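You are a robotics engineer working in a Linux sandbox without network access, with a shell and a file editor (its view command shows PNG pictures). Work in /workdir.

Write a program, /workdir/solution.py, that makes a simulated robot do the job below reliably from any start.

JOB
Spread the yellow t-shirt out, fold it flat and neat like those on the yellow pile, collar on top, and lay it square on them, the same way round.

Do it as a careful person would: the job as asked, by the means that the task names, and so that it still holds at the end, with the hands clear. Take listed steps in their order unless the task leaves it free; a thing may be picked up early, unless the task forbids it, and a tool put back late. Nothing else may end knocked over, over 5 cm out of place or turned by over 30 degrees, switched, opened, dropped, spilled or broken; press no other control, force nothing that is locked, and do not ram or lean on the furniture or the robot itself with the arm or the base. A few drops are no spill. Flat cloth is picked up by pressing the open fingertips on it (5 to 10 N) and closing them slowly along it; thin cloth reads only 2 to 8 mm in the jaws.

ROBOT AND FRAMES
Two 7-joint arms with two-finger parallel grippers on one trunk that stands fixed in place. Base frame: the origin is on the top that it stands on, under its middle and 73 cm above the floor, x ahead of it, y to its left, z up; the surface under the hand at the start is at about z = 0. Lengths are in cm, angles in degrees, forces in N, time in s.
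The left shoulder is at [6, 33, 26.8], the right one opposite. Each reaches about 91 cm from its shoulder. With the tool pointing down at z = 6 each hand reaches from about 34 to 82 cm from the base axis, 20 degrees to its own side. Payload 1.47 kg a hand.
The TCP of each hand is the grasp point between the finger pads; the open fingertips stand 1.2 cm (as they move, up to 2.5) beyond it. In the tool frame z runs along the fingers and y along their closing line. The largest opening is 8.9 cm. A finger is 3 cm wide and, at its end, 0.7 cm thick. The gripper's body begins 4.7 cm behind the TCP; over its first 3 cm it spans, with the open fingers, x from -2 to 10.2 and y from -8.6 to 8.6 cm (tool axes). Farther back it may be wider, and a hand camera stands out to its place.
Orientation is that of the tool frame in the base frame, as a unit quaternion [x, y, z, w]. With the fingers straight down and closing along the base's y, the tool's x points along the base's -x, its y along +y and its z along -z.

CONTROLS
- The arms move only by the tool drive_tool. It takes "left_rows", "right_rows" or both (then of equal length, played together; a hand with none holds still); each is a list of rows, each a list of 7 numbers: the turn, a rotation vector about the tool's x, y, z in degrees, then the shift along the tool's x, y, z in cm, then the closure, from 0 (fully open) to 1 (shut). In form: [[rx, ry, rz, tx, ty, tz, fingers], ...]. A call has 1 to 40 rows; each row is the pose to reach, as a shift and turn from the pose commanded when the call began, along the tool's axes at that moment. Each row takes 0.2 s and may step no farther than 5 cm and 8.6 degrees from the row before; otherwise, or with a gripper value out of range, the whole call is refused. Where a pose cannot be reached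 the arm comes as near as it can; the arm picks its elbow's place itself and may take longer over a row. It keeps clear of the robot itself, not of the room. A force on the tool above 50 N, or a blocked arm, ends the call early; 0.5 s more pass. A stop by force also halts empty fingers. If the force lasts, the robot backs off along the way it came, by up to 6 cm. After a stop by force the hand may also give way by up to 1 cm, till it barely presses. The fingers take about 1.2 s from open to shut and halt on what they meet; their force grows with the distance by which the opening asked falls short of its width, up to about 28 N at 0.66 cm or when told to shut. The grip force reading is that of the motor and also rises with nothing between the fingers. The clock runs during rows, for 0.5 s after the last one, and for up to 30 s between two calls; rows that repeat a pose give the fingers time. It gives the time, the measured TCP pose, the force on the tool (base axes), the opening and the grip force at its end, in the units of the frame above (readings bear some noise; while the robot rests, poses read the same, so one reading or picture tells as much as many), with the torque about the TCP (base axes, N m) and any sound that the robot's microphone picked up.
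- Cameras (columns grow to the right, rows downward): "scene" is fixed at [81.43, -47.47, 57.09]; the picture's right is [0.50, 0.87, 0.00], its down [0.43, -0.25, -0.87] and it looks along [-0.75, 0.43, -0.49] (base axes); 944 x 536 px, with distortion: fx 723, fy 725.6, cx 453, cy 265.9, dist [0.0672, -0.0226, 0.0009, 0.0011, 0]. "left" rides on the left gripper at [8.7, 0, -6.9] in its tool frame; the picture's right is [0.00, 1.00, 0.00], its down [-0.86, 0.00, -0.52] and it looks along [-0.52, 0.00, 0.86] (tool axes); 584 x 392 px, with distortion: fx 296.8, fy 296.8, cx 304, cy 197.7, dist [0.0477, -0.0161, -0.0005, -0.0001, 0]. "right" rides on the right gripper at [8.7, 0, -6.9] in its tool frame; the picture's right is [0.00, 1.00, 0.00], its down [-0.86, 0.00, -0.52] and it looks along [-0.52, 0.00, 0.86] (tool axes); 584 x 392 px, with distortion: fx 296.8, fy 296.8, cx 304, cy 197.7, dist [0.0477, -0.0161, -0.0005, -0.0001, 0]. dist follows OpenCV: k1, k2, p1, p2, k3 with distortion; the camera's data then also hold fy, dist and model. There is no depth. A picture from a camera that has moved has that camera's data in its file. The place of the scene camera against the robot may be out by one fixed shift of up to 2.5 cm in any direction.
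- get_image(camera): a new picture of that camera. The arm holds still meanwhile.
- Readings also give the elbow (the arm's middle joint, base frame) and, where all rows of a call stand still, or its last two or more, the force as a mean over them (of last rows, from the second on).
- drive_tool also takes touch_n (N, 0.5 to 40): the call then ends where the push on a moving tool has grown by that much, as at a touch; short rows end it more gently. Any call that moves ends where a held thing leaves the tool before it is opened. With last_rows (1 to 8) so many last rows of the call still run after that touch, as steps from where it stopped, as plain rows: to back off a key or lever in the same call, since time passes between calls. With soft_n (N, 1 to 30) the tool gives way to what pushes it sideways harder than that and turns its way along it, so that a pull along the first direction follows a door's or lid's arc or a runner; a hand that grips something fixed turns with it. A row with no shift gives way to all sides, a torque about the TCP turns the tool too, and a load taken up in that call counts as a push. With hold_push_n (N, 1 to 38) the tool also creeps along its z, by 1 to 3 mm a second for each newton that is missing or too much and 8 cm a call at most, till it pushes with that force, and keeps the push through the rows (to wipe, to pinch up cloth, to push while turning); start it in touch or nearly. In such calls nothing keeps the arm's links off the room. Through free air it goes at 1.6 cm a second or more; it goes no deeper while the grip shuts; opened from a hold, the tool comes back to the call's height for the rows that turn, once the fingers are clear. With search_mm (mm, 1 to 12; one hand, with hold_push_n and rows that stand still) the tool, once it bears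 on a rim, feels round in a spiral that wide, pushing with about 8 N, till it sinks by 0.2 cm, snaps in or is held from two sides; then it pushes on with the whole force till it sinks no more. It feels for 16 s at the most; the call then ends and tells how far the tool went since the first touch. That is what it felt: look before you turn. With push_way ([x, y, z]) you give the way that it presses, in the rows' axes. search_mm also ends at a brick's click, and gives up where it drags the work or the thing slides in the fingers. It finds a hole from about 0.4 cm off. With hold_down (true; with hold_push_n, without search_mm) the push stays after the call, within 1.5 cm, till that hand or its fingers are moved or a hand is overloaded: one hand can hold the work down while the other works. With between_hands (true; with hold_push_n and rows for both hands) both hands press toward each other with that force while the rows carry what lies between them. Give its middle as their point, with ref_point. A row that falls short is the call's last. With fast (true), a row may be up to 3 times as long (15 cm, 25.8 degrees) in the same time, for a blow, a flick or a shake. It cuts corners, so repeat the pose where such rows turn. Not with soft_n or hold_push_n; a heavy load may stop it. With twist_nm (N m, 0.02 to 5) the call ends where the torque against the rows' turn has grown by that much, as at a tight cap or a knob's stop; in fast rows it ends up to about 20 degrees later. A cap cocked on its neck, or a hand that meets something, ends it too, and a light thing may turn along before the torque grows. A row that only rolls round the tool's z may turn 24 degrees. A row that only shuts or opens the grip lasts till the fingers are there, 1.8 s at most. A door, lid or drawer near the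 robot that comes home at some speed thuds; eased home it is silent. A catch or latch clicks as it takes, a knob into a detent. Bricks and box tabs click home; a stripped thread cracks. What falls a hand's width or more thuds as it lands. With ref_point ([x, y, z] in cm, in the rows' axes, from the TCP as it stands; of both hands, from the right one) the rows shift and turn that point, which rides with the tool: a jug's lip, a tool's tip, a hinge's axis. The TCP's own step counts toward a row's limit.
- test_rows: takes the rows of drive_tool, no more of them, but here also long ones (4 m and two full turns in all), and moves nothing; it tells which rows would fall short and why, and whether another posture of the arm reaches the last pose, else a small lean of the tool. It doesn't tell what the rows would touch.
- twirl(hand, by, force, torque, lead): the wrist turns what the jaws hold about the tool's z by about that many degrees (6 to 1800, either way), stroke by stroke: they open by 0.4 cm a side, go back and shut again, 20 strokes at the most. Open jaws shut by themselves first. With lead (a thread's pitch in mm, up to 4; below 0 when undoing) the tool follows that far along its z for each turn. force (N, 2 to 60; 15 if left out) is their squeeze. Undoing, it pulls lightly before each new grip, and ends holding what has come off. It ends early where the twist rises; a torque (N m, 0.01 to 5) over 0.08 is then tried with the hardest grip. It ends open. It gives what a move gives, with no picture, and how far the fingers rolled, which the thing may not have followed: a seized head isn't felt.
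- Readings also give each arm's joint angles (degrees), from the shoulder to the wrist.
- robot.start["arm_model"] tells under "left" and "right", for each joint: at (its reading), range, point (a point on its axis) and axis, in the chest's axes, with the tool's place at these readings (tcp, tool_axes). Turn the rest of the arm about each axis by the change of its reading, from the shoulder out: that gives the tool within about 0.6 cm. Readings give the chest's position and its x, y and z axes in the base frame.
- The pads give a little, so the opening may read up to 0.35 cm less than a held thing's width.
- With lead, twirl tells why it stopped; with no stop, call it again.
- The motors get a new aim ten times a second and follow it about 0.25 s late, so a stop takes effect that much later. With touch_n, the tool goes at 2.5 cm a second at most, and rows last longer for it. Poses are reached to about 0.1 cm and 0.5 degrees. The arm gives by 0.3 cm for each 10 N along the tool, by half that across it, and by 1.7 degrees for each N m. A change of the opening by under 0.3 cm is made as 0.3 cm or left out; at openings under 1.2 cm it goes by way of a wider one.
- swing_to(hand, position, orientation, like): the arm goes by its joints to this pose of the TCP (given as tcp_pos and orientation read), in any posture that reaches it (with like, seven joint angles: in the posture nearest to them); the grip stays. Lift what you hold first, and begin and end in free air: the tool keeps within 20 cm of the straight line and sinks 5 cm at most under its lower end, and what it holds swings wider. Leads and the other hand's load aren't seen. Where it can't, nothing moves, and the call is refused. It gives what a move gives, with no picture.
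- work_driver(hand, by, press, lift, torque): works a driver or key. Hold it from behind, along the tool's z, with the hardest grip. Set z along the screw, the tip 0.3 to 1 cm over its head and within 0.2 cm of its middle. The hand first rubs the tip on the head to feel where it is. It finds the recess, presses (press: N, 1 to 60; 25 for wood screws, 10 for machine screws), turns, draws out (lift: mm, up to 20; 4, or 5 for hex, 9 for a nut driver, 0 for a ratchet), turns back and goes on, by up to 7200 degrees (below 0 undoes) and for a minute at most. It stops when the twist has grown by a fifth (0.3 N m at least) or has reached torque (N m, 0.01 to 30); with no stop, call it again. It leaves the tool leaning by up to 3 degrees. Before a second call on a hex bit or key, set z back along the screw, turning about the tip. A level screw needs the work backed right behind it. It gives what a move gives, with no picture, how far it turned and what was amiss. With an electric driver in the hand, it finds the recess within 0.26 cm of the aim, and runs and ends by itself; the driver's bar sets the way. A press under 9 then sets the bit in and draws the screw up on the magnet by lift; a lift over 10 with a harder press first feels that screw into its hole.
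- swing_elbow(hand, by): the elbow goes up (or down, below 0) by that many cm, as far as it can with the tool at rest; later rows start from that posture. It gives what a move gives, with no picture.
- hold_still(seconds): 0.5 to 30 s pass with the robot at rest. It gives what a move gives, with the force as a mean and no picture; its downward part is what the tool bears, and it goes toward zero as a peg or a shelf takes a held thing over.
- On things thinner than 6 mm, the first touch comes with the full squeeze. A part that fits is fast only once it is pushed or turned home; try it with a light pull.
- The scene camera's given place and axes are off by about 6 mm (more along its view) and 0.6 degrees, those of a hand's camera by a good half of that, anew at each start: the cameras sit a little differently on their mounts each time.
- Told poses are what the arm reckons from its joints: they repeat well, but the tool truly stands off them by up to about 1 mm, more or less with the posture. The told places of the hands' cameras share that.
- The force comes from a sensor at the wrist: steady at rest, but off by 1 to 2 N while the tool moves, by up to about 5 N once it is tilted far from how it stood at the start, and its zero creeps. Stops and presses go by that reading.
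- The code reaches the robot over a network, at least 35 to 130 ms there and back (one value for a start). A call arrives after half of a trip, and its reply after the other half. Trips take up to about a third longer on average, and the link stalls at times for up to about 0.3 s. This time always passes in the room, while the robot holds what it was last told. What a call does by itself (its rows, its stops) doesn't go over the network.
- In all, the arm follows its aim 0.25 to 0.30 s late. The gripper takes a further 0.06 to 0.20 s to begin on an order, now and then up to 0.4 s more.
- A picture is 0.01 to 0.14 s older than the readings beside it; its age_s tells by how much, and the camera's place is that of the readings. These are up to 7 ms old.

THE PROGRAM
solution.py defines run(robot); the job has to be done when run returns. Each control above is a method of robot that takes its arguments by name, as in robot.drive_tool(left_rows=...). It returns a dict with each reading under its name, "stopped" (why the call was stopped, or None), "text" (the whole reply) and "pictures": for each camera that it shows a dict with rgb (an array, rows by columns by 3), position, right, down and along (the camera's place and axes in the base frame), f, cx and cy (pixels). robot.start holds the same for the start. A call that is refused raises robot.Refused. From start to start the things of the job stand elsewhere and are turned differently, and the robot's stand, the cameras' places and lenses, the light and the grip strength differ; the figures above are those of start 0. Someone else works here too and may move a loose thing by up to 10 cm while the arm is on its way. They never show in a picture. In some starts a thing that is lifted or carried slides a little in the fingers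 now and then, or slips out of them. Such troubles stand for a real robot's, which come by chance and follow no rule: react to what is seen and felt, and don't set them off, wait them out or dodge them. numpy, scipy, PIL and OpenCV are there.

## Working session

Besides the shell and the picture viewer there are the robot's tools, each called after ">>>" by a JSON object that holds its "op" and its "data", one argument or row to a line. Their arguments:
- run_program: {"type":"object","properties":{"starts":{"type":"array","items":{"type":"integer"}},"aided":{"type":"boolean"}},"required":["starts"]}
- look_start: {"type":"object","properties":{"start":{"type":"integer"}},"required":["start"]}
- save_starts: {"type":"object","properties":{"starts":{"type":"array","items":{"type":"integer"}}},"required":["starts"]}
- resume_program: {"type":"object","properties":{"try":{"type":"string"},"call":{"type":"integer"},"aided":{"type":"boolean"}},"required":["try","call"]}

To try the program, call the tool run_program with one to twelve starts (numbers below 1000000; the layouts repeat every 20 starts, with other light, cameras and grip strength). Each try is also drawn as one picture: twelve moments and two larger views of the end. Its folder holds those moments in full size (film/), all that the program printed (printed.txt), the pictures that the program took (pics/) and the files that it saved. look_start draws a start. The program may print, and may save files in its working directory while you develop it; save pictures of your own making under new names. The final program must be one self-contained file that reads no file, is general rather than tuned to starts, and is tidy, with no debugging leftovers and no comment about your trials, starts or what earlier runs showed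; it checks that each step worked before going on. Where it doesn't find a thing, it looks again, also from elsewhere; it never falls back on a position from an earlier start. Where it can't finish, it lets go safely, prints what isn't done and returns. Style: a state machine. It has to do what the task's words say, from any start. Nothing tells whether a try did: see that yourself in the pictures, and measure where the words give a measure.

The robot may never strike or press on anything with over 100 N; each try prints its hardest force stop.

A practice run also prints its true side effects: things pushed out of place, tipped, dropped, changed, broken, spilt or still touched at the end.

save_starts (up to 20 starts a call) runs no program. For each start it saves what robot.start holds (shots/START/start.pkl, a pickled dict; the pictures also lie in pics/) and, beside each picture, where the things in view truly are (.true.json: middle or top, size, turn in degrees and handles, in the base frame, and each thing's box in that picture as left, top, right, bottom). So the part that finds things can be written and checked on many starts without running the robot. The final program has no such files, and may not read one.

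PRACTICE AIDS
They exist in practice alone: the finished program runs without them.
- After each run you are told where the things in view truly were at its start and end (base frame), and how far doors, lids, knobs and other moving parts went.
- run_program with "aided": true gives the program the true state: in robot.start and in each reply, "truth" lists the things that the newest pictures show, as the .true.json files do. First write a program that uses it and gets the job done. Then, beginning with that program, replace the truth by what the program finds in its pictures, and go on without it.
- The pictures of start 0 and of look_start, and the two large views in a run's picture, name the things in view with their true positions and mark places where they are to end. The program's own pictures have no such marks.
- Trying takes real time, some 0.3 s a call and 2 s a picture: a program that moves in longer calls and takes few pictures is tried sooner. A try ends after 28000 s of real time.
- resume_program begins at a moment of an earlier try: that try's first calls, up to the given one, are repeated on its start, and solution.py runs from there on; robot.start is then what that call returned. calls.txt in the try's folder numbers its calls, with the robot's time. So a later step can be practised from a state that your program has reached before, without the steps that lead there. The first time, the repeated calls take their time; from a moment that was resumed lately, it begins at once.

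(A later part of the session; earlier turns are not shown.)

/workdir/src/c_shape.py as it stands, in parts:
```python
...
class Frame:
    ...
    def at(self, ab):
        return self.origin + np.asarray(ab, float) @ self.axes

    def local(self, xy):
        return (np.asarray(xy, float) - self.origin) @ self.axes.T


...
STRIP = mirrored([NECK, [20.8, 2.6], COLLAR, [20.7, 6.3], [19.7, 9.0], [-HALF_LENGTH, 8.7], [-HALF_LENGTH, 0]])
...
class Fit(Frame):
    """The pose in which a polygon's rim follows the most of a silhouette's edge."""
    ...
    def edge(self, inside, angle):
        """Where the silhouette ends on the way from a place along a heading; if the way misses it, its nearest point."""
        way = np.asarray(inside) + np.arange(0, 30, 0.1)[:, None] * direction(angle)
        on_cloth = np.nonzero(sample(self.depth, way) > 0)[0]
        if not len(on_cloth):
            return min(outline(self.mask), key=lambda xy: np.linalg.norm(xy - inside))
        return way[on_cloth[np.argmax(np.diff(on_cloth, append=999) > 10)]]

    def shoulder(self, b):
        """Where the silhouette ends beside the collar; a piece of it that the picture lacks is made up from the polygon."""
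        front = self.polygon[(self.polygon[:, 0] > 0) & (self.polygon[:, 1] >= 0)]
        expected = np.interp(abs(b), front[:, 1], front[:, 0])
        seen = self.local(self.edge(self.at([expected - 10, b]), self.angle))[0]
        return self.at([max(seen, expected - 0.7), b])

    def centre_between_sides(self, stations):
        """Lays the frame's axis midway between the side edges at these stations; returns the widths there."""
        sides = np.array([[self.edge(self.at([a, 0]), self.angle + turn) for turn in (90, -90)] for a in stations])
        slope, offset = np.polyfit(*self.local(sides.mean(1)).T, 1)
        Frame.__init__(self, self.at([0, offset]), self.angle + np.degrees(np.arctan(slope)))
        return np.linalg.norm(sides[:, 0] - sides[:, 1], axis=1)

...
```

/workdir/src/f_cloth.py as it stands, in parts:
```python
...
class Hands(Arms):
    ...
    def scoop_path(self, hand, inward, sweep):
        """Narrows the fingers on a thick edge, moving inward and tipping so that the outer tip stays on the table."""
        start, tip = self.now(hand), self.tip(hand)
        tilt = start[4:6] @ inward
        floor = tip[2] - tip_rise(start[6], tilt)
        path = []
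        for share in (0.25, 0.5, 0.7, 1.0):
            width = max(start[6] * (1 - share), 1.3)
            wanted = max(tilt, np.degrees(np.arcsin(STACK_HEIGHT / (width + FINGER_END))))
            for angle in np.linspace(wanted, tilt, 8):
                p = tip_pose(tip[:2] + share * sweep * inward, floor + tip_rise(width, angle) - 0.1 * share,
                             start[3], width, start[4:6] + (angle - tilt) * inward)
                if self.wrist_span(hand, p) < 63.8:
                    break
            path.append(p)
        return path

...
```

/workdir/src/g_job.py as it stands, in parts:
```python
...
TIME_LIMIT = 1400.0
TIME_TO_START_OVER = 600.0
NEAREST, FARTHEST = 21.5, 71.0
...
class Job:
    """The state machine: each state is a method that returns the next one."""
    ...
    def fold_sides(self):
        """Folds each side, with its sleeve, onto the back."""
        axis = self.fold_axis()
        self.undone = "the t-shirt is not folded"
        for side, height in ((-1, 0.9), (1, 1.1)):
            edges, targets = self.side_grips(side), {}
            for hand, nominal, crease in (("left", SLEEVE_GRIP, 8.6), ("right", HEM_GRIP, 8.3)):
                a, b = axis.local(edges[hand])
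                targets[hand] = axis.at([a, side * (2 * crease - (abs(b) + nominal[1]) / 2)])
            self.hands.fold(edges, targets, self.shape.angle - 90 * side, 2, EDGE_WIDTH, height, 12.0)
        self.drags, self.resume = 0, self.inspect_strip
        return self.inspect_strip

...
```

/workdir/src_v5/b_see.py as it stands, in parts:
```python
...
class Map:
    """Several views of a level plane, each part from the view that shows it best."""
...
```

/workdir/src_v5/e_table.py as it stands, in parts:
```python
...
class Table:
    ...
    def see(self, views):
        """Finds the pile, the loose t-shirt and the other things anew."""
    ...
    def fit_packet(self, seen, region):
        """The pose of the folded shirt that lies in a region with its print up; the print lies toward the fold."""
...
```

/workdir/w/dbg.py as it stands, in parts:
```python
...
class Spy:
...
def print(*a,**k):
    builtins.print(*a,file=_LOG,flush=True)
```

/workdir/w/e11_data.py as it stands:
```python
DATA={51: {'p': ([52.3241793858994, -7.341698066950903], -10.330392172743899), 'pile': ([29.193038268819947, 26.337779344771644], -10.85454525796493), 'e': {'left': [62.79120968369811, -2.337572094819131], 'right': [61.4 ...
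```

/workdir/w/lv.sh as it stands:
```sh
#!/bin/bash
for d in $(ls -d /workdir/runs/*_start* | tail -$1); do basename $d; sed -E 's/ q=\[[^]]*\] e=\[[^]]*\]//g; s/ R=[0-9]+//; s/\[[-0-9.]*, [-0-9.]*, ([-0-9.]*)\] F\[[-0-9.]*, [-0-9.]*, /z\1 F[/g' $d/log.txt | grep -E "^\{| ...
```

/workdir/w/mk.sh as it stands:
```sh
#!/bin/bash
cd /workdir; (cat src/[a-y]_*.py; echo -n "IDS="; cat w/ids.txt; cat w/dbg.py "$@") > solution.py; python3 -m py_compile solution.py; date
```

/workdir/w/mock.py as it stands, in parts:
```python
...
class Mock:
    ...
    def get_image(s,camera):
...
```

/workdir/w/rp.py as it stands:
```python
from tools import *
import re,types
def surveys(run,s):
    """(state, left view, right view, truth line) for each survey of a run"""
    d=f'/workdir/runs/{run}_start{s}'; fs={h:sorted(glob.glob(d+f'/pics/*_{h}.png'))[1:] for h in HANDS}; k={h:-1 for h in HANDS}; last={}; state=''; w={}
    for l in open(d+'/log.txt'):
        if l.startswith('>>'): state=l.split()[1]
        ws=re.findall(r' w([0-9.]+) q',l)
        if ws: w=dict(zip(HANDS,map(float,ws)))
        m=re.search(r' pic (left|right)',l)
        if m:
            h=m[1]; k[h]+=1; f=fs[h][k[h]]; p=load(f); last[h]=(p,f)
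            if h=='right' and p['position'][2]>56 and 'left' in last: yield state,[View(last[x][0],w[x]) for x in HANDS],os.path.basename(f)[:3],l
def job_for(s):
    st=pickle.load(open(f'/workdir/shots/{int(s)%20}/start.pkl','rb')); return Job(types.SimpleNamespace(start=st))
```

```bash
cd /workdir; sed -i 's/self.wrist_span(hand, p) < 63.8/self.wrist_span(hand, p) < 64.0/' src/f_cloth.py
cat > w/e12.py <<'E'
def VARS(s): return {}
_r2=run
def run(robot):
    robot.start.setdefault('arm_model',DATA[51]['model']); robot=Spy(robot); J=Job(robot)
    s=J.inspect_packet
    while s is not None and s.__name__ in ('inspect_packet','stack','pat_flat','inspect_pile'):
        try: s=s()
        except Trouble as t: print('TROUBLE',t); break
    robot.get_image(camera='scene')
E
w/mk.sh w/e11_data.py w/x1.py w/e12.py
```

```text
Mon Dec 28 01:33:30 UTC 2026
```

>>> {"op": "resume_program", "data": {
  "try": "027_start51",
  "call": 111,
  "aided": true
}}

```text
start 51: the program ran to its end; ended at 299 s after 10 calls; force stops 1, the hardest at 53 N; side effects: tee pile is still touched; picture: runs/031_start51/film.png
truly, at the start (base frame, cm): yellow t-shirt middle [35.0, -16.5, 2.8], its own corners (two of the hem, then the upper outer ends) [[31.3, -20.1, 0.2], [32.5, -14.1, 0.2], [28.4, -12.6, 1.0], [37.4, -23.0, 0.1]], the middle of its top edge [40.5, -13.7, 1.5], 20% lying open; candle tin lid middle [38.0, -44.0, 0.7], turned -90.0 degrees; gift candle tin middle [47.0, -44.0, 2.3], turned -90.0 degrees; leaf cloth middle [28.4, -61.2, 2.1], its own corners [[18.4, -60.0, 1.0], [27.3, -57.9, 0.1], [43.9, -54.9, 1.0], [28.4, -72.2, 0.2]], 28% lying open; gift candle middle [56.0, -44.0, 1.8], turned -90.0 degrees
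truly, at the end (base frame, cm): yellow t-shirt middle [50.9, -7.4, 1.5], its own corners (two of the hem, then the upper outer ends) [[61.0, -6.9, 1.6], [60.1, -11.5, 1.9], [48.1, -9.4, 0.8], [52.9, -12.1, 1.3]], the middle of its top edge [60.8, -10.0, 1.4], 24% lying open; folded yellow t-shirt middle [27.9, 24.8, 1.0], turned -105.0 degrees; folded yellow t-shirt middle [28.0, 26.5, 2.8], turned -104.0 degrees
```

```bash
cd /workdir; cut -c1-420 runs/031_start51/log.txt; cat runs/031_start51/printed.txt | tail -5; cat runs/030_start51/log.txt | head -0; sed -n 108,116p runs/027_start51/calls.txt | cut -c1-200
```

```text
>> inspect_packet t=278
  #1 drive6 t=280.6 R=5 |l [31.28, 24.97, 55.66] F[0.4, -0.4, 0.1] w8.84 q=[22, -50, -1, 111, -4, 88, 6] e=[-12, 40, 50] |r [27.19, -8.04, 55.62] F[0.6, -0.4, -0.4] w8.84 q=[24, -36, 24, 99, -8, 92, 44] e=[-7, -36, 53]
  #2 swing0 t=283.2 R=8 |l [31.3, 25.0, 55.68] F[0.1, -0.3, 0.0] w8.84 q=[-24, -53, 11, 110, 24, 94, -22] e=[-12, 24, 48] |r [27.18, -8.05, 55.6] F[0.6, -0.2, -0.4] w8.84 q=[24, -36, 24, 99, -8, 92, 44] e=[-7, -36, 53]
  #3 pic left own [[61.0, -6.9, 1.6], [60.1, -11.5, 1.9], [48.1, -9.4, 0.8], [52.9, -12.1, 1.3]] neck [60.8, -10.0, 1.4] open 0.24 top 4.4
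  #4 pic right own [[61.0, -6.9, 1.6], [60.1, -11.5, 1.9], [48.1, -9.4, 0.8], [52.9, -12.1, 1.3]] neck [60.8, -10.0, 1.4] open 0.24 top 4.4
== fit [29.5 25.9] -14 share 0.54 excess [19.75, 11.4375, 3.875, 0.0] lack [0.0, 0.0, 0.0] w [18.7 19.5 20. ] neck 0
>> stack t=283
  #5 drive6 t=291.8 R=25 |l [39.23, 30.56, 15.16] F[0.3, -0.1, 0.1] w5.51 q=[-69, -37, 68, 140, 33, 70, 52] e=[5, 16, 51] |r [35.58, 17.34, 15.19] F[0.3, -0.5, -0.2] w5.51 q=[24, 35, 41, 90, -14, 65, 170] e=[23, -22, 49]
  #6 swing0 t=294.0 R=28 |l [39.25, 30.59, 15.11] F[0.2, -0.2, -0.4] w5.51 q=[-7, -13, 12, 142, 1, 60, 80] e=[5, 32, 57] |r [35.6, 17.34, 15.19] F[0.2, -0.5, -0.2] w5.51 q=[24, 35, 41, 90, -14, 65, 170] e=[23, -22, 49]
  #7 swing0 t=296.3 R=31 |l [39.26, 30.59, 15.15] F[0.0, -0.1, 0.0] w5.51 q=[-7, -13, 12, 142, 1, 60, 80] e=[5, 32, 57] |r [35.59, 17.35, 15.19] F[0.5, -0.5, -0.2] w5.51 q=[47, 29, 12, 90, 4, 65, 159] e=[18, -19, 50]
  #8 drive2 t=297.4 R=32 |l [38.84, 30.58, 5.91] F[0.3, 0.5, 0.4] w5.51 q=[-8, -1, 13, 148, -2, 43, 83] e=[11, 32, 56] |r [35.45, 17.51, 5.98] F[0.6, -0.2, 0.5] w5.51 q=[48, 36, 11, 96, 4, 52, 158] e=[20, -16, 47]
  #9 drive3 t=298.7 R=35 |l [39.36, 30.51, 4.76] F[-1.9, -2.4, 9.5] w5.71 q=[-8, 3, 12, 146, -4, 43, 84] e=[13, 33, 56] |r [35.39, 17.64, 4.66] F[1.3, -3.7, 4.7] w5.68 q=[47, 38, 11, 94, 5, 52, 156] e=[20, -16, 47] stops so far: 1, the hardest at 53 N stopped in row 3 (left hand): the force on the tool passed its limit at 53 N (the readings are from after the stop); the commanded pose is now the measured one
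TROUBLE a move was cut short: stopped in row 3 (left hand): the force on the tool passed its limit at 53 N (the readings are from after the stop); the commanded pose is now the measured one
  #10 pic scene own [[61.0, -6.9, 1.6], [60.1, -11.5, 1.9], [48.1, -9.4, 0.8], [52.9, -12.1, 1.3]] neck [60.8, -10.0, 1.4] open 0.24 top 4.4
108 267.9 s get_image
109 274.4 s drive_tool
110 275.9 s swing_to
111 277.5 s swing_to
112 279.5 s drive_tool
113 280.8 s drive_tool
114 282.8 s drive_tool
115 284.5 s drive_tool
116 287.5 s drive_tool
```

View /workdir/runs/031_start51/film.png

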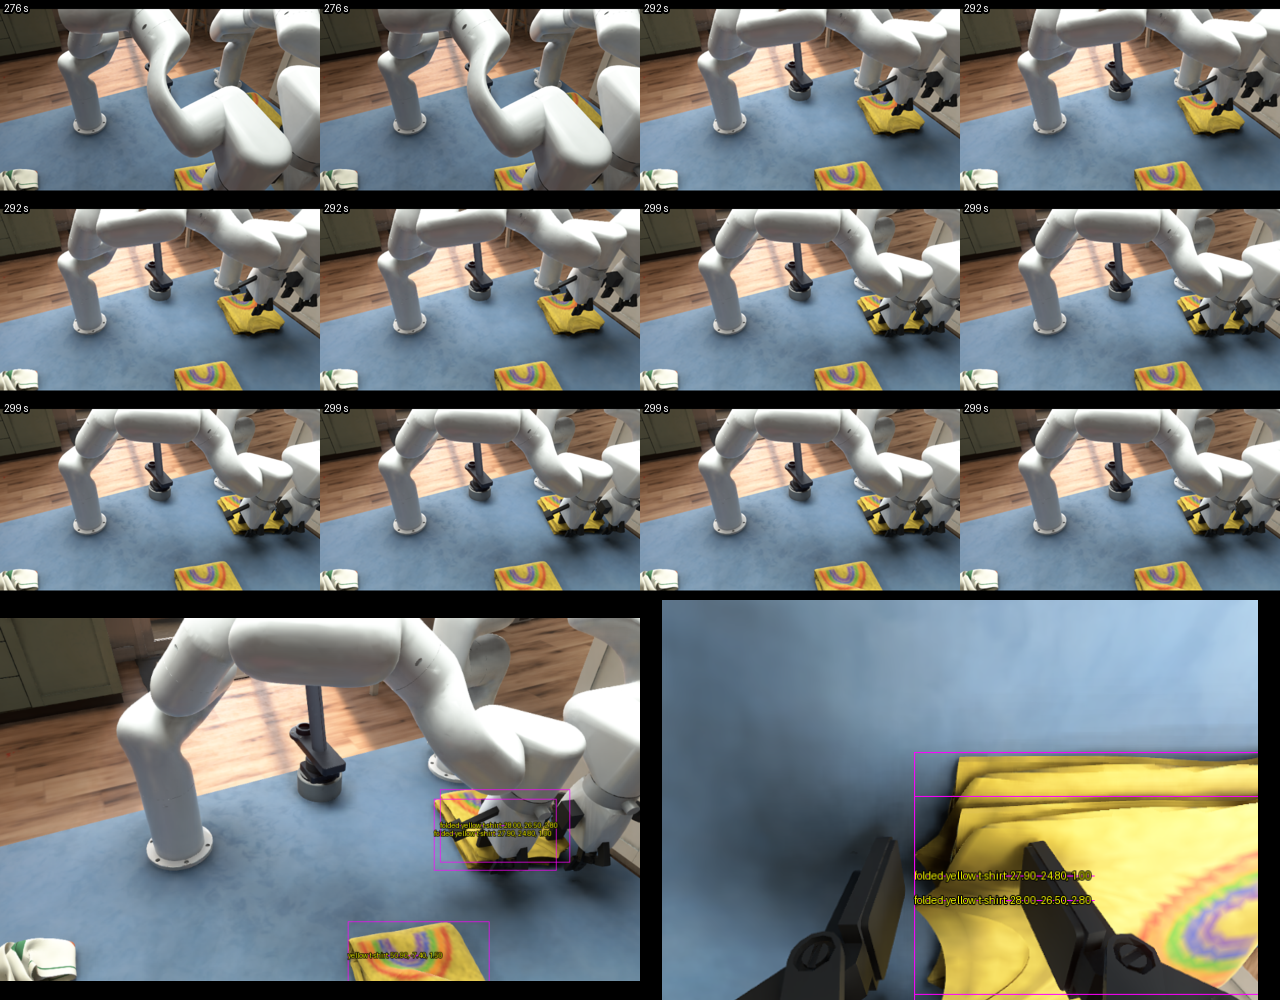

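```bash
cd /workdir; sed -i 's/^    s=J.inspect_packet/    J.table.pile=Frame(*DATA[51]["pile"]); s=J.inspect_packet/' w/e12.py; w/mk.sh w/e11_data.py w/x1.py w/e12.py
```

```text
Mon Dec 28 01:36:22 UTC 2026
```

>>> {"op": "resume_program", "data": {
  "try": "027_start51",
  "call": 111,
  "aided": true
}}

```text
start 51: the program ran to its end; ended at 359 s after 37 calls; force stops 0; side effects: none; picture: runs/032_start51/film.png
truly, at the start (base frame, cm): yellow t-shirt middle [35.0, -16.5, 2.8], its own corners (two of the hem, then the upper outer ends) [[31.3, -20.1, 0.2], [32.5, -14.1, 0.2], [28.4, -12.6, 1.0], [37.4, -23.0, 0.1]], the middle of its top edge [40.5, -13.7, 1.5], 20% lying open; candle tin lid middle [38.0, -44.0, 0.7], turned -90.0 degrees; gift candle tin middle [47.0, -44.0, 2.3], turned -90.0 degrees; leaf cloth middle [28.4, -61.2, 2.1], its own corners [[18.4, -60.0, 1.0], [27.3, -57.9, 0.1], [43.9, -54.9, 1.0], [28.4, -72.2, 0.2]], 28% lying open; gift candle middle [56.0, -44.0, 1.8], turned -90.0 degrees
truly, at the end (base frame, cm): yellow t-shirt middle [28.0, 27.2, 5.3], its own corners (two of the hem, then the upper outer ends) [[38.2, 26.1, 5.1], [36.4, 20.7, 5.2], [24.8, 25.3, 4.9], [29.7, 21.8, 5.5]], the middle of its top edge [37.8, 23.2, 4.3], 26% lying open; candle tin lid middle [38.0, -44.0, 0.7], turned -90.0 degrees; leaf cloth middle [28.4, -61.2, 2.1], its own corners [[18.4, -60.0, 1.0], [27.3, -57.9, 0.1], [43.9, -54.9, 1.0], [28.4, -72.2, 0.2]], 28% lying open; gift candle tin middle [47.0, -44.0, 2.3], turned -90.0 degrees
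```

```bash
cd /workdir; w/lv.sh 1; grep -E "^(>>|==|TR|Set)" runs/032_start51/log.txt; cat w/fp.py; ls runs/032_start51/pics
```

```text
032_start51
  #3 pic left own [[61.0, -6.9, 1.6], [60.1, -11.5, 1.9], [48.1, -9.4, 0.8], [52.9, -12.1, 1.3]] neck [60.8, -10.0, 1.4] open 0.24 top 4.4
  #4 pic right own [[61.0, -6.9, 1.6], [60.1, -11.5, 1.9], [48.1, -9.4, 0.8], [52.9, -12.1, 1.3]] neck [60.8, -10.0, 1.4] open 0.24 top 4.4
  #8 drive3 t=298.4 |l z2.68 F[3.7] w5.58 |r z2.68 F[3.7] w5.58
  #9 drive4 t=300.5 |l z2.94 F[7.4] w1.43 |r z2.84 F[5.8] w1.39
  #10 drive1 t=302.5 |l z3.07 F[8.8] w0.92 |r z2.97 F[9.0] w0.68
  #11 drive13 t=305.9 |l z26.77 F[-0.2] w0.82 |r z26.96 F[-0.5] w0.48
  #12 drive22 t=311.8 |l z25.94 F[-0.5] w0.82 |r z25.89 F[-0.1] w0.44
  #13 drive17 t=315.9 |l z8.69 F[0.0] w0.82 |r z8.68 F[0.5] w0.44
  #19 drive4 t=327.8 |l z9.45 F[-0.2] w2.41 |r z37.34 F[0.1] w8.87
  #33 drive3 t=352.6 |l z17.89 F[-0.1] w2.41 |r z37.34 F[0.1] w8.87
  #34 drive4 t=354.4 |l z51.58 F[-0.3] w8.87 |r z37.27 F[0.0] w8.87
  #36 pic left own [[38.2, 26.1, 5.1], [36.4, 20.7, 5.2], [24.8, 25.3, 4.9], [29.7, 21.8, 5.5]] neck [37.8, 23.2, 4.3] open 0.26 top 7.4
  #37 pic scene own [[38.2, 26.1, 5.1], [36.4, 20.7, 5.2], [24.8, 25.3, 4.9], [29.7, 21.8, 5.5]] neck [37.8, 23.2, 4.3] open 0.26 top 7.4
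>> inspect_packet t=278
== fit [52.3 -7.4] -10 share 0.99 excess [0.0, 0.0, 0.0, 0.0] lack [0.0, 0.0, 0.0] w [18.3 18.5 18.1] neck 0
>> stack t=283
>> pat_flat t=321
>> inspect_pile t=353
== fit [29.2 26.9] -17 share 0.76 excess [1.875, 0.0, 0.0, 0.0] lack [0.0, 0.0, 0.0] w [19.5 19.3 19. ] neck 0
from rp import *
# fp.py RUN starts : the overlook picture of the pile, with the verdict
run=sys.argv[1]; ims=[]; R=17; W=int(os.environ.get('W',400)); K=W/2/R
for s in sys.argv[2:]:
    d=f'/workdir/runs/{run}_start{s}'; J=job_for(s); T=J.table
    fl=sorted(glob.glob(d+'/pics/*_left.png'))[1:]; fr=sorted(glob.glob(d+'/pics/*_right.png'))[1:]
    T.see([View(load(fl[0])),View(load(fr[0]))]); pile=T.pile; c=pile.origin
    for f in fl[1:]:
        j=json.load(open(f[:-4]+'.json'))
        if abs(j['position'][2]-62)<1 and np.hypot(j['position'][0]-max(c[0],32),j['position'][1]-c[1])<1.5:
            v=View(load(f)); ok=J.lies_square([v]); top=J.shape
            im=ortho(v,c[0]-R,c[0]+R,c[1]-R,c[1]+R,5.5,K,False); P=lambda p:np.c_[(c[1]+R-p[:,1])*K,(c[0]+R-p[:,0])*K].astype(np.int32)
            cv2.polylines(im,[P(pile.at(PILE_BOX))],True,(0,100,0),1)
            if top is not None and os.environ.get('O'): cv2.polylines(im,[P(outline(top.mask))],True,(0,0,255),1)
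            cv2.putText(im,f'{s} {ok}',(5,20),0,.7,(0,0,255),2); ims.append(im)
cv2.imwrite('m.png',mont(ims,int(os.environ.get('C',4)),W))
145_left.json
145_left.png
146_right.json
146_right.png
182_left.json
182_left.png
183_scene.json
183_scene.png
```

View /workdir/runs/032_start51/film.png

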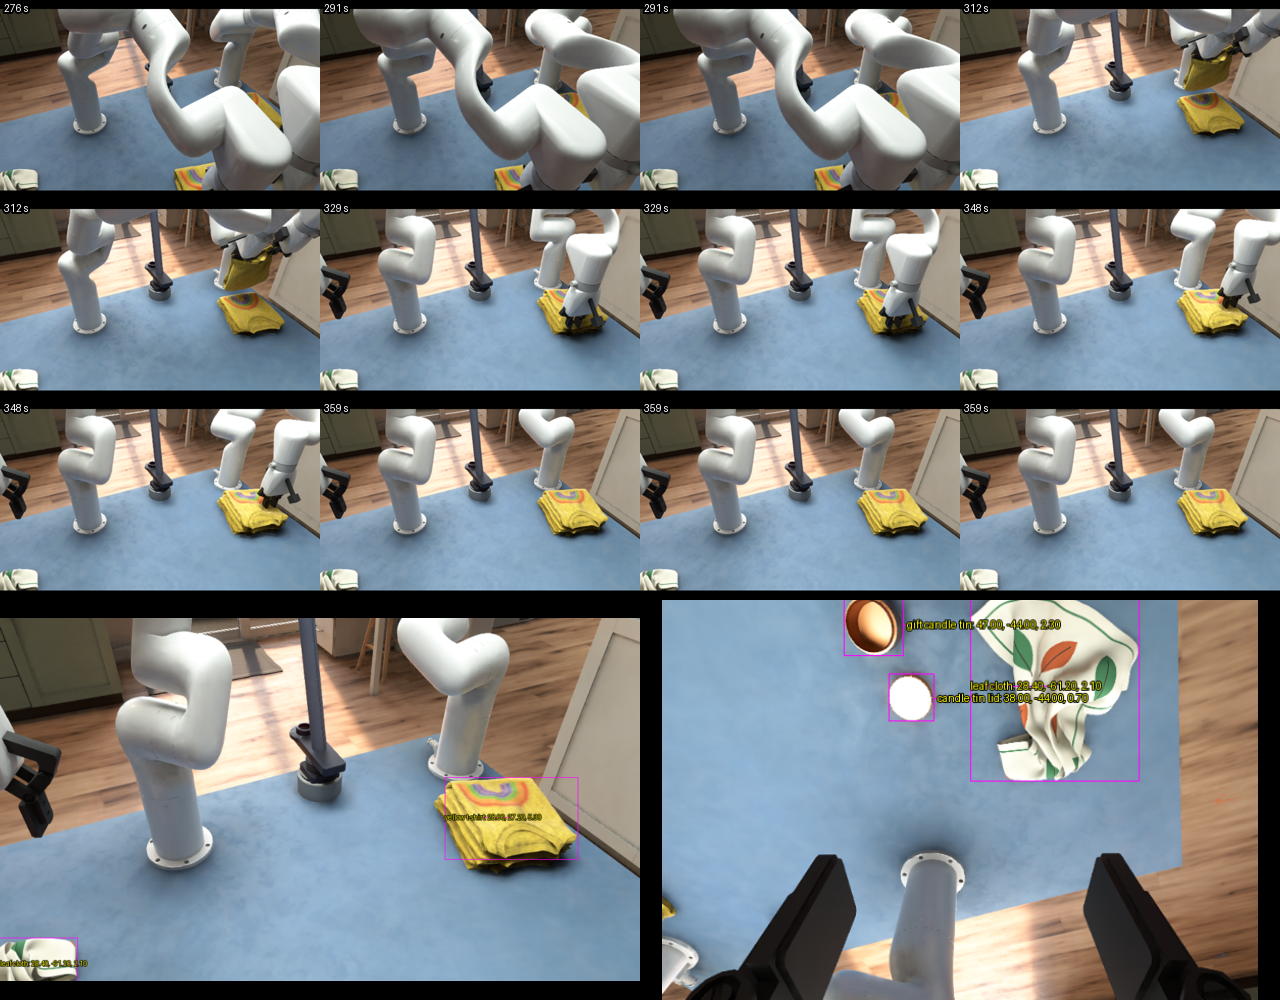

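```bash
cd /workdir; python3 - <<'E'
import cv2,numpy as np
a=cv2.imread('runs/032_start51/pics/182_left.png'); b=cv2.imread('runs/032_start51/pics/183_scene.png')
A=cv2.resize(a[110:290,215:395],(640,640),interpolation=cv2.INTER_CUBIC); B=cv2.resize(b[205:405,645:845],(640,640),interpolation=cv2.INTER_CUBIC)
cv2.imwrite('w/m.png',np.hstack([A,B]))
E
```

```text
(no output)
```

View /workdir/w/m.png

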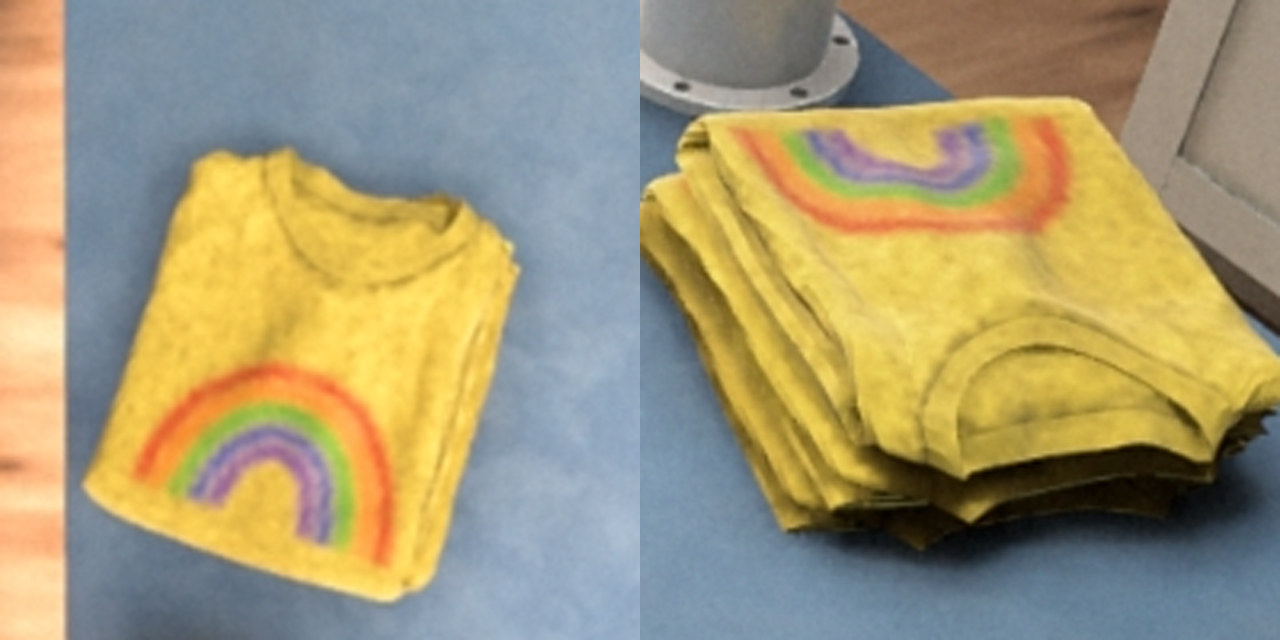

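```bash
cd /workdir; sed -i 's/TIME_TO_START_OVER = 600.0/TIME_TO_START_OVER = 500.0/' src/g_job.py; cat w/dbg.py; cat w/v15.py | head -30; cd w; timeout 300 python3 v15.py 2>&1 | tail -20
```

```text
import time
T0=time.time()
class Spy:
    def __init__(s,r):
        s.r=r; s.start=r.start; s.Refused=r.Refused; s.truth=r.start.get('truth'); s.n=0
    def __getattr__(s,name):
        f=getattr(s.r,name)
        def g(**kw):
            L=f(**kw); s.n+=1
            if name=='get_image':
                t=''
                if L.get('truth'):
                    s.truth=L['truth']
                    for x in L['truth']:
                        if x['name']=='yellow t-shirt': t=f"own {x['own_corners']} neck {x['neck']} open {x['lies_open']} top {x['top_z']}"
                print(f"  #{s.n} pic {kw['camera']} {t}",flush=True)
            elif name!='test_rows':
                n=len(kw.get('left_rows') or kw.get('right_rows') or [])
                notes=[l for l in L['text'].split('\n') if not l.startswith(('clock','left_','right_','chest','left joints','right joints'))]
                print(f"  #{s.n} {name[:5]}{n} t={L['clock']} R={time.time()-T0:.0f}",*[f"|{h[0]} {L[h+'_tcp_pos']} F{L[h+'_ft_force']} w{L[h+'_grip_width']} q={np.round(L[h+'_joint angles']).astype(int).tolist()} e={np.round(L[h+'_elbow']).astype(int).tolist()}" for h in HANDS],*notes,flush=True)
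            return L
        return g
import builtins
_LOG=open('log.txt','w')
def print(*a,**k):
    builtins.print(*a,file=_LOG,flush=True)
# dry check of smooth_hem / fold_sides / lay_out on a real survey with the kinematic mock
from rp import *
import mock
G={}; exec(compile(open('/workdir/solution.py').read(),'solution.py','exec'),G); G['print']=print; G.update(G['VARS'](5))
for s in (25,22):
    R=mock.Mock(s%20); J=G['Job'](R)
    for i,(st,V,n,l) in enumerate(surveys('026',s)):
        J.table.see(V)
        if i==2: break
    J.hands.travel({h:J.hands.survey_pose(h) for h in HANDS})
    J.look=lambda:None
    nxt=J.inspect_spread(); print(nxt.__name__); nxt(); print(J.hands.now('right'),J.hands.joints('right'))
    J.hands.fold=lambda e,t,*a:print(e,t,a); J.fold_sides()
>> inspect_spread t=5
== area 0.97 pile [28.8 24.5] -3 fit [ 43.2 -10.4] 97 share 0.74 up False miss [[0.5, 0.7], [1.8, 3.6]] [0.89, 0.6] ok True
smooth_hem
>> smooth_hem t=5
[  59.9  -28.8   15.  -113.6    0.     0.     0. ] [  4.4  17.9  -0.  107.2   0.   54.8 118.1]
>> fold_sides t=12
{'left': array([68.4,  3.2]), 'right': array([ 58.9, -27. ])} {'left': array([34.7,  1.8]), 'right': array([ 45. , -27.6])} (186.899103364781, 2, 3.4, 0.9, 12.0)
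{'left': array([17.5, -3.5]), 'right': array([ 29.2, -31.7])} {'left': array([50.7, -2.1]), 'right': array([ 43. , -31.1])} (6.899103364781013, 2, 3.4, 1.1, 12.0)
>> inspect_spread t=5
== area 0.89 pile [28.3 24.1] 22 fit [ 43.8 -11.2] 93 share 0.53 up False miss [[0.5, 3.0], [1.4, 7.0]] [0.63, 0.44] ok False
smooth_hem
>> smooth_hem t=5
[ 59.2 -30.6  15.   41.3   0.   -0.    0. ] [  2.5  16.5  -0.  109.2   0.   54.3 -38.8]
>> fold_sides t=12
{'left': array([68. , -1.2]), 'right': array([ 57.6, -25. ])} {'left': array([36.7, -1.4]), 'right': array([ 45.7, -25.1])} (183.05743988255682, 2, 3.4, 0.9, 12.0)
{'left': array([18.4, -2.3]), 'right': array([ 30.4, -30.4])} {'left': array([51.8, -2.1]), 'right': array([ 42.3, -30.3])} (3.057439882556821, 2, 3.4, 1.1, 12.0)
```

```bash
cd /workdir; cat > w/v.py <<'E'
def VARS(s): return {}
_sq=Job.lies_square
def _square(self,views):
    ok=_sq(self,views); S=self.shape
    print('== square',ok, None if S is None else (self.table.pile.local(S.origin).round(1),round(S.angle-self.table.pile.angle)))
    self.robot.get_image(camera='scene')
    return ok
Job.lies_square=_square
E
w/mk.sh w/x1.py w/v.py; cat w/rp.py | head -40; cat w/pk.py
```

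```text
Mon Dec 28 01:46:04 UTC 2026
from tools import *
import re,types
def surveys(run,s):
    """(state, left view, right view, truth line) for each survey of a run"""
    d=f'/workdir/runs/{run}_start{s}'; fs={h:sorted(glob.glob(d+f'/pics/*_{h}.png'))[1:] for h in HANDS}; k={h:-1 for h in HANDS}; last={}; state=''; w={}
    for l in open(d+'/log.txt'):
        if l.startswith('>>'): state=l.split()[1]
        ws=re.findall(r' w([0-9.]+) q',l)
        if ws: w=dict(zip(HANDS,map(float,ws)))
        m=re.search(r' pic (left|right)',l)
        if m:
            h=m[1]; k[h]+=1; f=fs[h][k[h]]; p=load(f); last[h]=(p,f)
            if h=='right' and p['position'][2]>56 and 'left' in last: yield state,[View(last[x][0],w[x]) for x in HANDS],os.path.basename(f)[:3],l
def job_for(s):
    st=pickle.load(open(f'/workdir/shots/{int(s)%20}/start.pkl','rb')); return Job(types.SimpleNamespace(start=st))
from rp import *
# pk.py RUN STATE starts : the surveys of a state, cropped round the shirt, with true corners
ims=[]; run,state=sys.argv[1:3]; R=float(os.environ.get('R',16)); K=200/R
for s in sys.argv[3:]:
    for st,v,n,l in surveys(run,s):
        if st!=state: continue
        m=re.search(r'own (\[\[.*\]\]) neck (\[.*?\])',l); z=5.5 if 'pile' in state else 1.2
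        if m: T=np.array(eval(m[1])+[eval(m[2])]); c=(T[:2,:2].mean(0)+T[4,:2])/2
        else: T=[]; c=np.array([51,-7.])
        if state in('inspect_packet','inspect_pile') and m: c=c-[9,0]
        view=v[int(c[1]<8)]; im=ortho(view,c[0]-R,c[0]+R,c[1]-R,c[1]+R,z,K,False)
        for i,p in enumerate(T):
            q=(int((c[1]+R-p[1])*K),int((c[0]+R-p[0])*K)); cv2.circle(im,q,3,(0,0,255),-1); cv2.putText(im,'HhSsN'[i],(q[0]+4,q[1]-4),0,.6,(0,0,160),2)
        cv2.putText(im,s,(5,20),0,.7,(255,255,255),2); ims.append(im)
cv2.imwrite('m.png',mont(ims,int(os.environ.get('C',5)),int(os.environ.get('W',360))))
```

```bash
cd /workdir/w; cat > v19.py <<'E'
from rp import *
for s in (47,22,46,51,43):
    J=job_for(s); T=J.table; ang=None
    for i,(st,V,n,l) in enumerate(surveys('027',s)):
        if i==0 or st in('inspect_strip','inspect_packet'): T.see(V)
        if st=='inspect_strip':
            S=Fit(T.shirt,STRIP); S.centre_between_sides([14,4,-8,-18]); a=10
        elif st=='inspect_packet':
            S=T.fit_packet(Map(V,1.2),T.shirt); S.centre_between_sides([-7,-2,3,6]); a=0
        else: continue
        print(s,st,round(S.angle),[(S.local(S.edge(S.at([a,b]),S.angle))[0].round(1),S.local(S.shoulder(b))[0].round(1)) for b in (7,-7)])
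E
python3 v19.py 2>&1 | sed 's/np.float64//g'
```

```text
47 inspect_strip 95 [((21.8), (21.8)), ((20.3), (20.3))]
47 inspect_strip -9 [((20.0), (19.9)), ((21.3), (21.2))]
47 inspect_packet -8 [((9.1), (9.0)), ((9.8), (9.8))]
22 inspect_strip 92 [((20.6), (20.6)), ((20.5), (20.5))]
22 inspect_strip 172 [((20.7), (20.7)), ((20.4), (20.4))]
22 inspect_packet -10 [((9.6), (9.6)), ((10.8), (10.8))]
46 inspect_strip -90 [((20.6), (20.5)), ((21.5), (21.5))]
46 inspect_strip 171 [((22.0), (22.0)), ((20.1), (20.1))]
46 inspect_packet -11 [((10.0), (9.9)), ((10.6), (10.6))]
51 inspect_strip 96 [((21.7), (21.6)), ((19.3), (19.7))]
51 inspect_strip 171 [((21.1), (21.1)), ((19.1), (19.7))]
51 inspect_packet -10 [((9.4), (9.4)), ((10.4), (10.4))]
43 inspect_strip 100 [((20.8), (20.7)), ((20.4), (20.4))]
43 inspect_strip -9 [((19.2), (19.7)), ((21.1), (21.0))]
43 inspect_packet -7 [((9.7), (9.7)), ((10.5), (10.5))]
```

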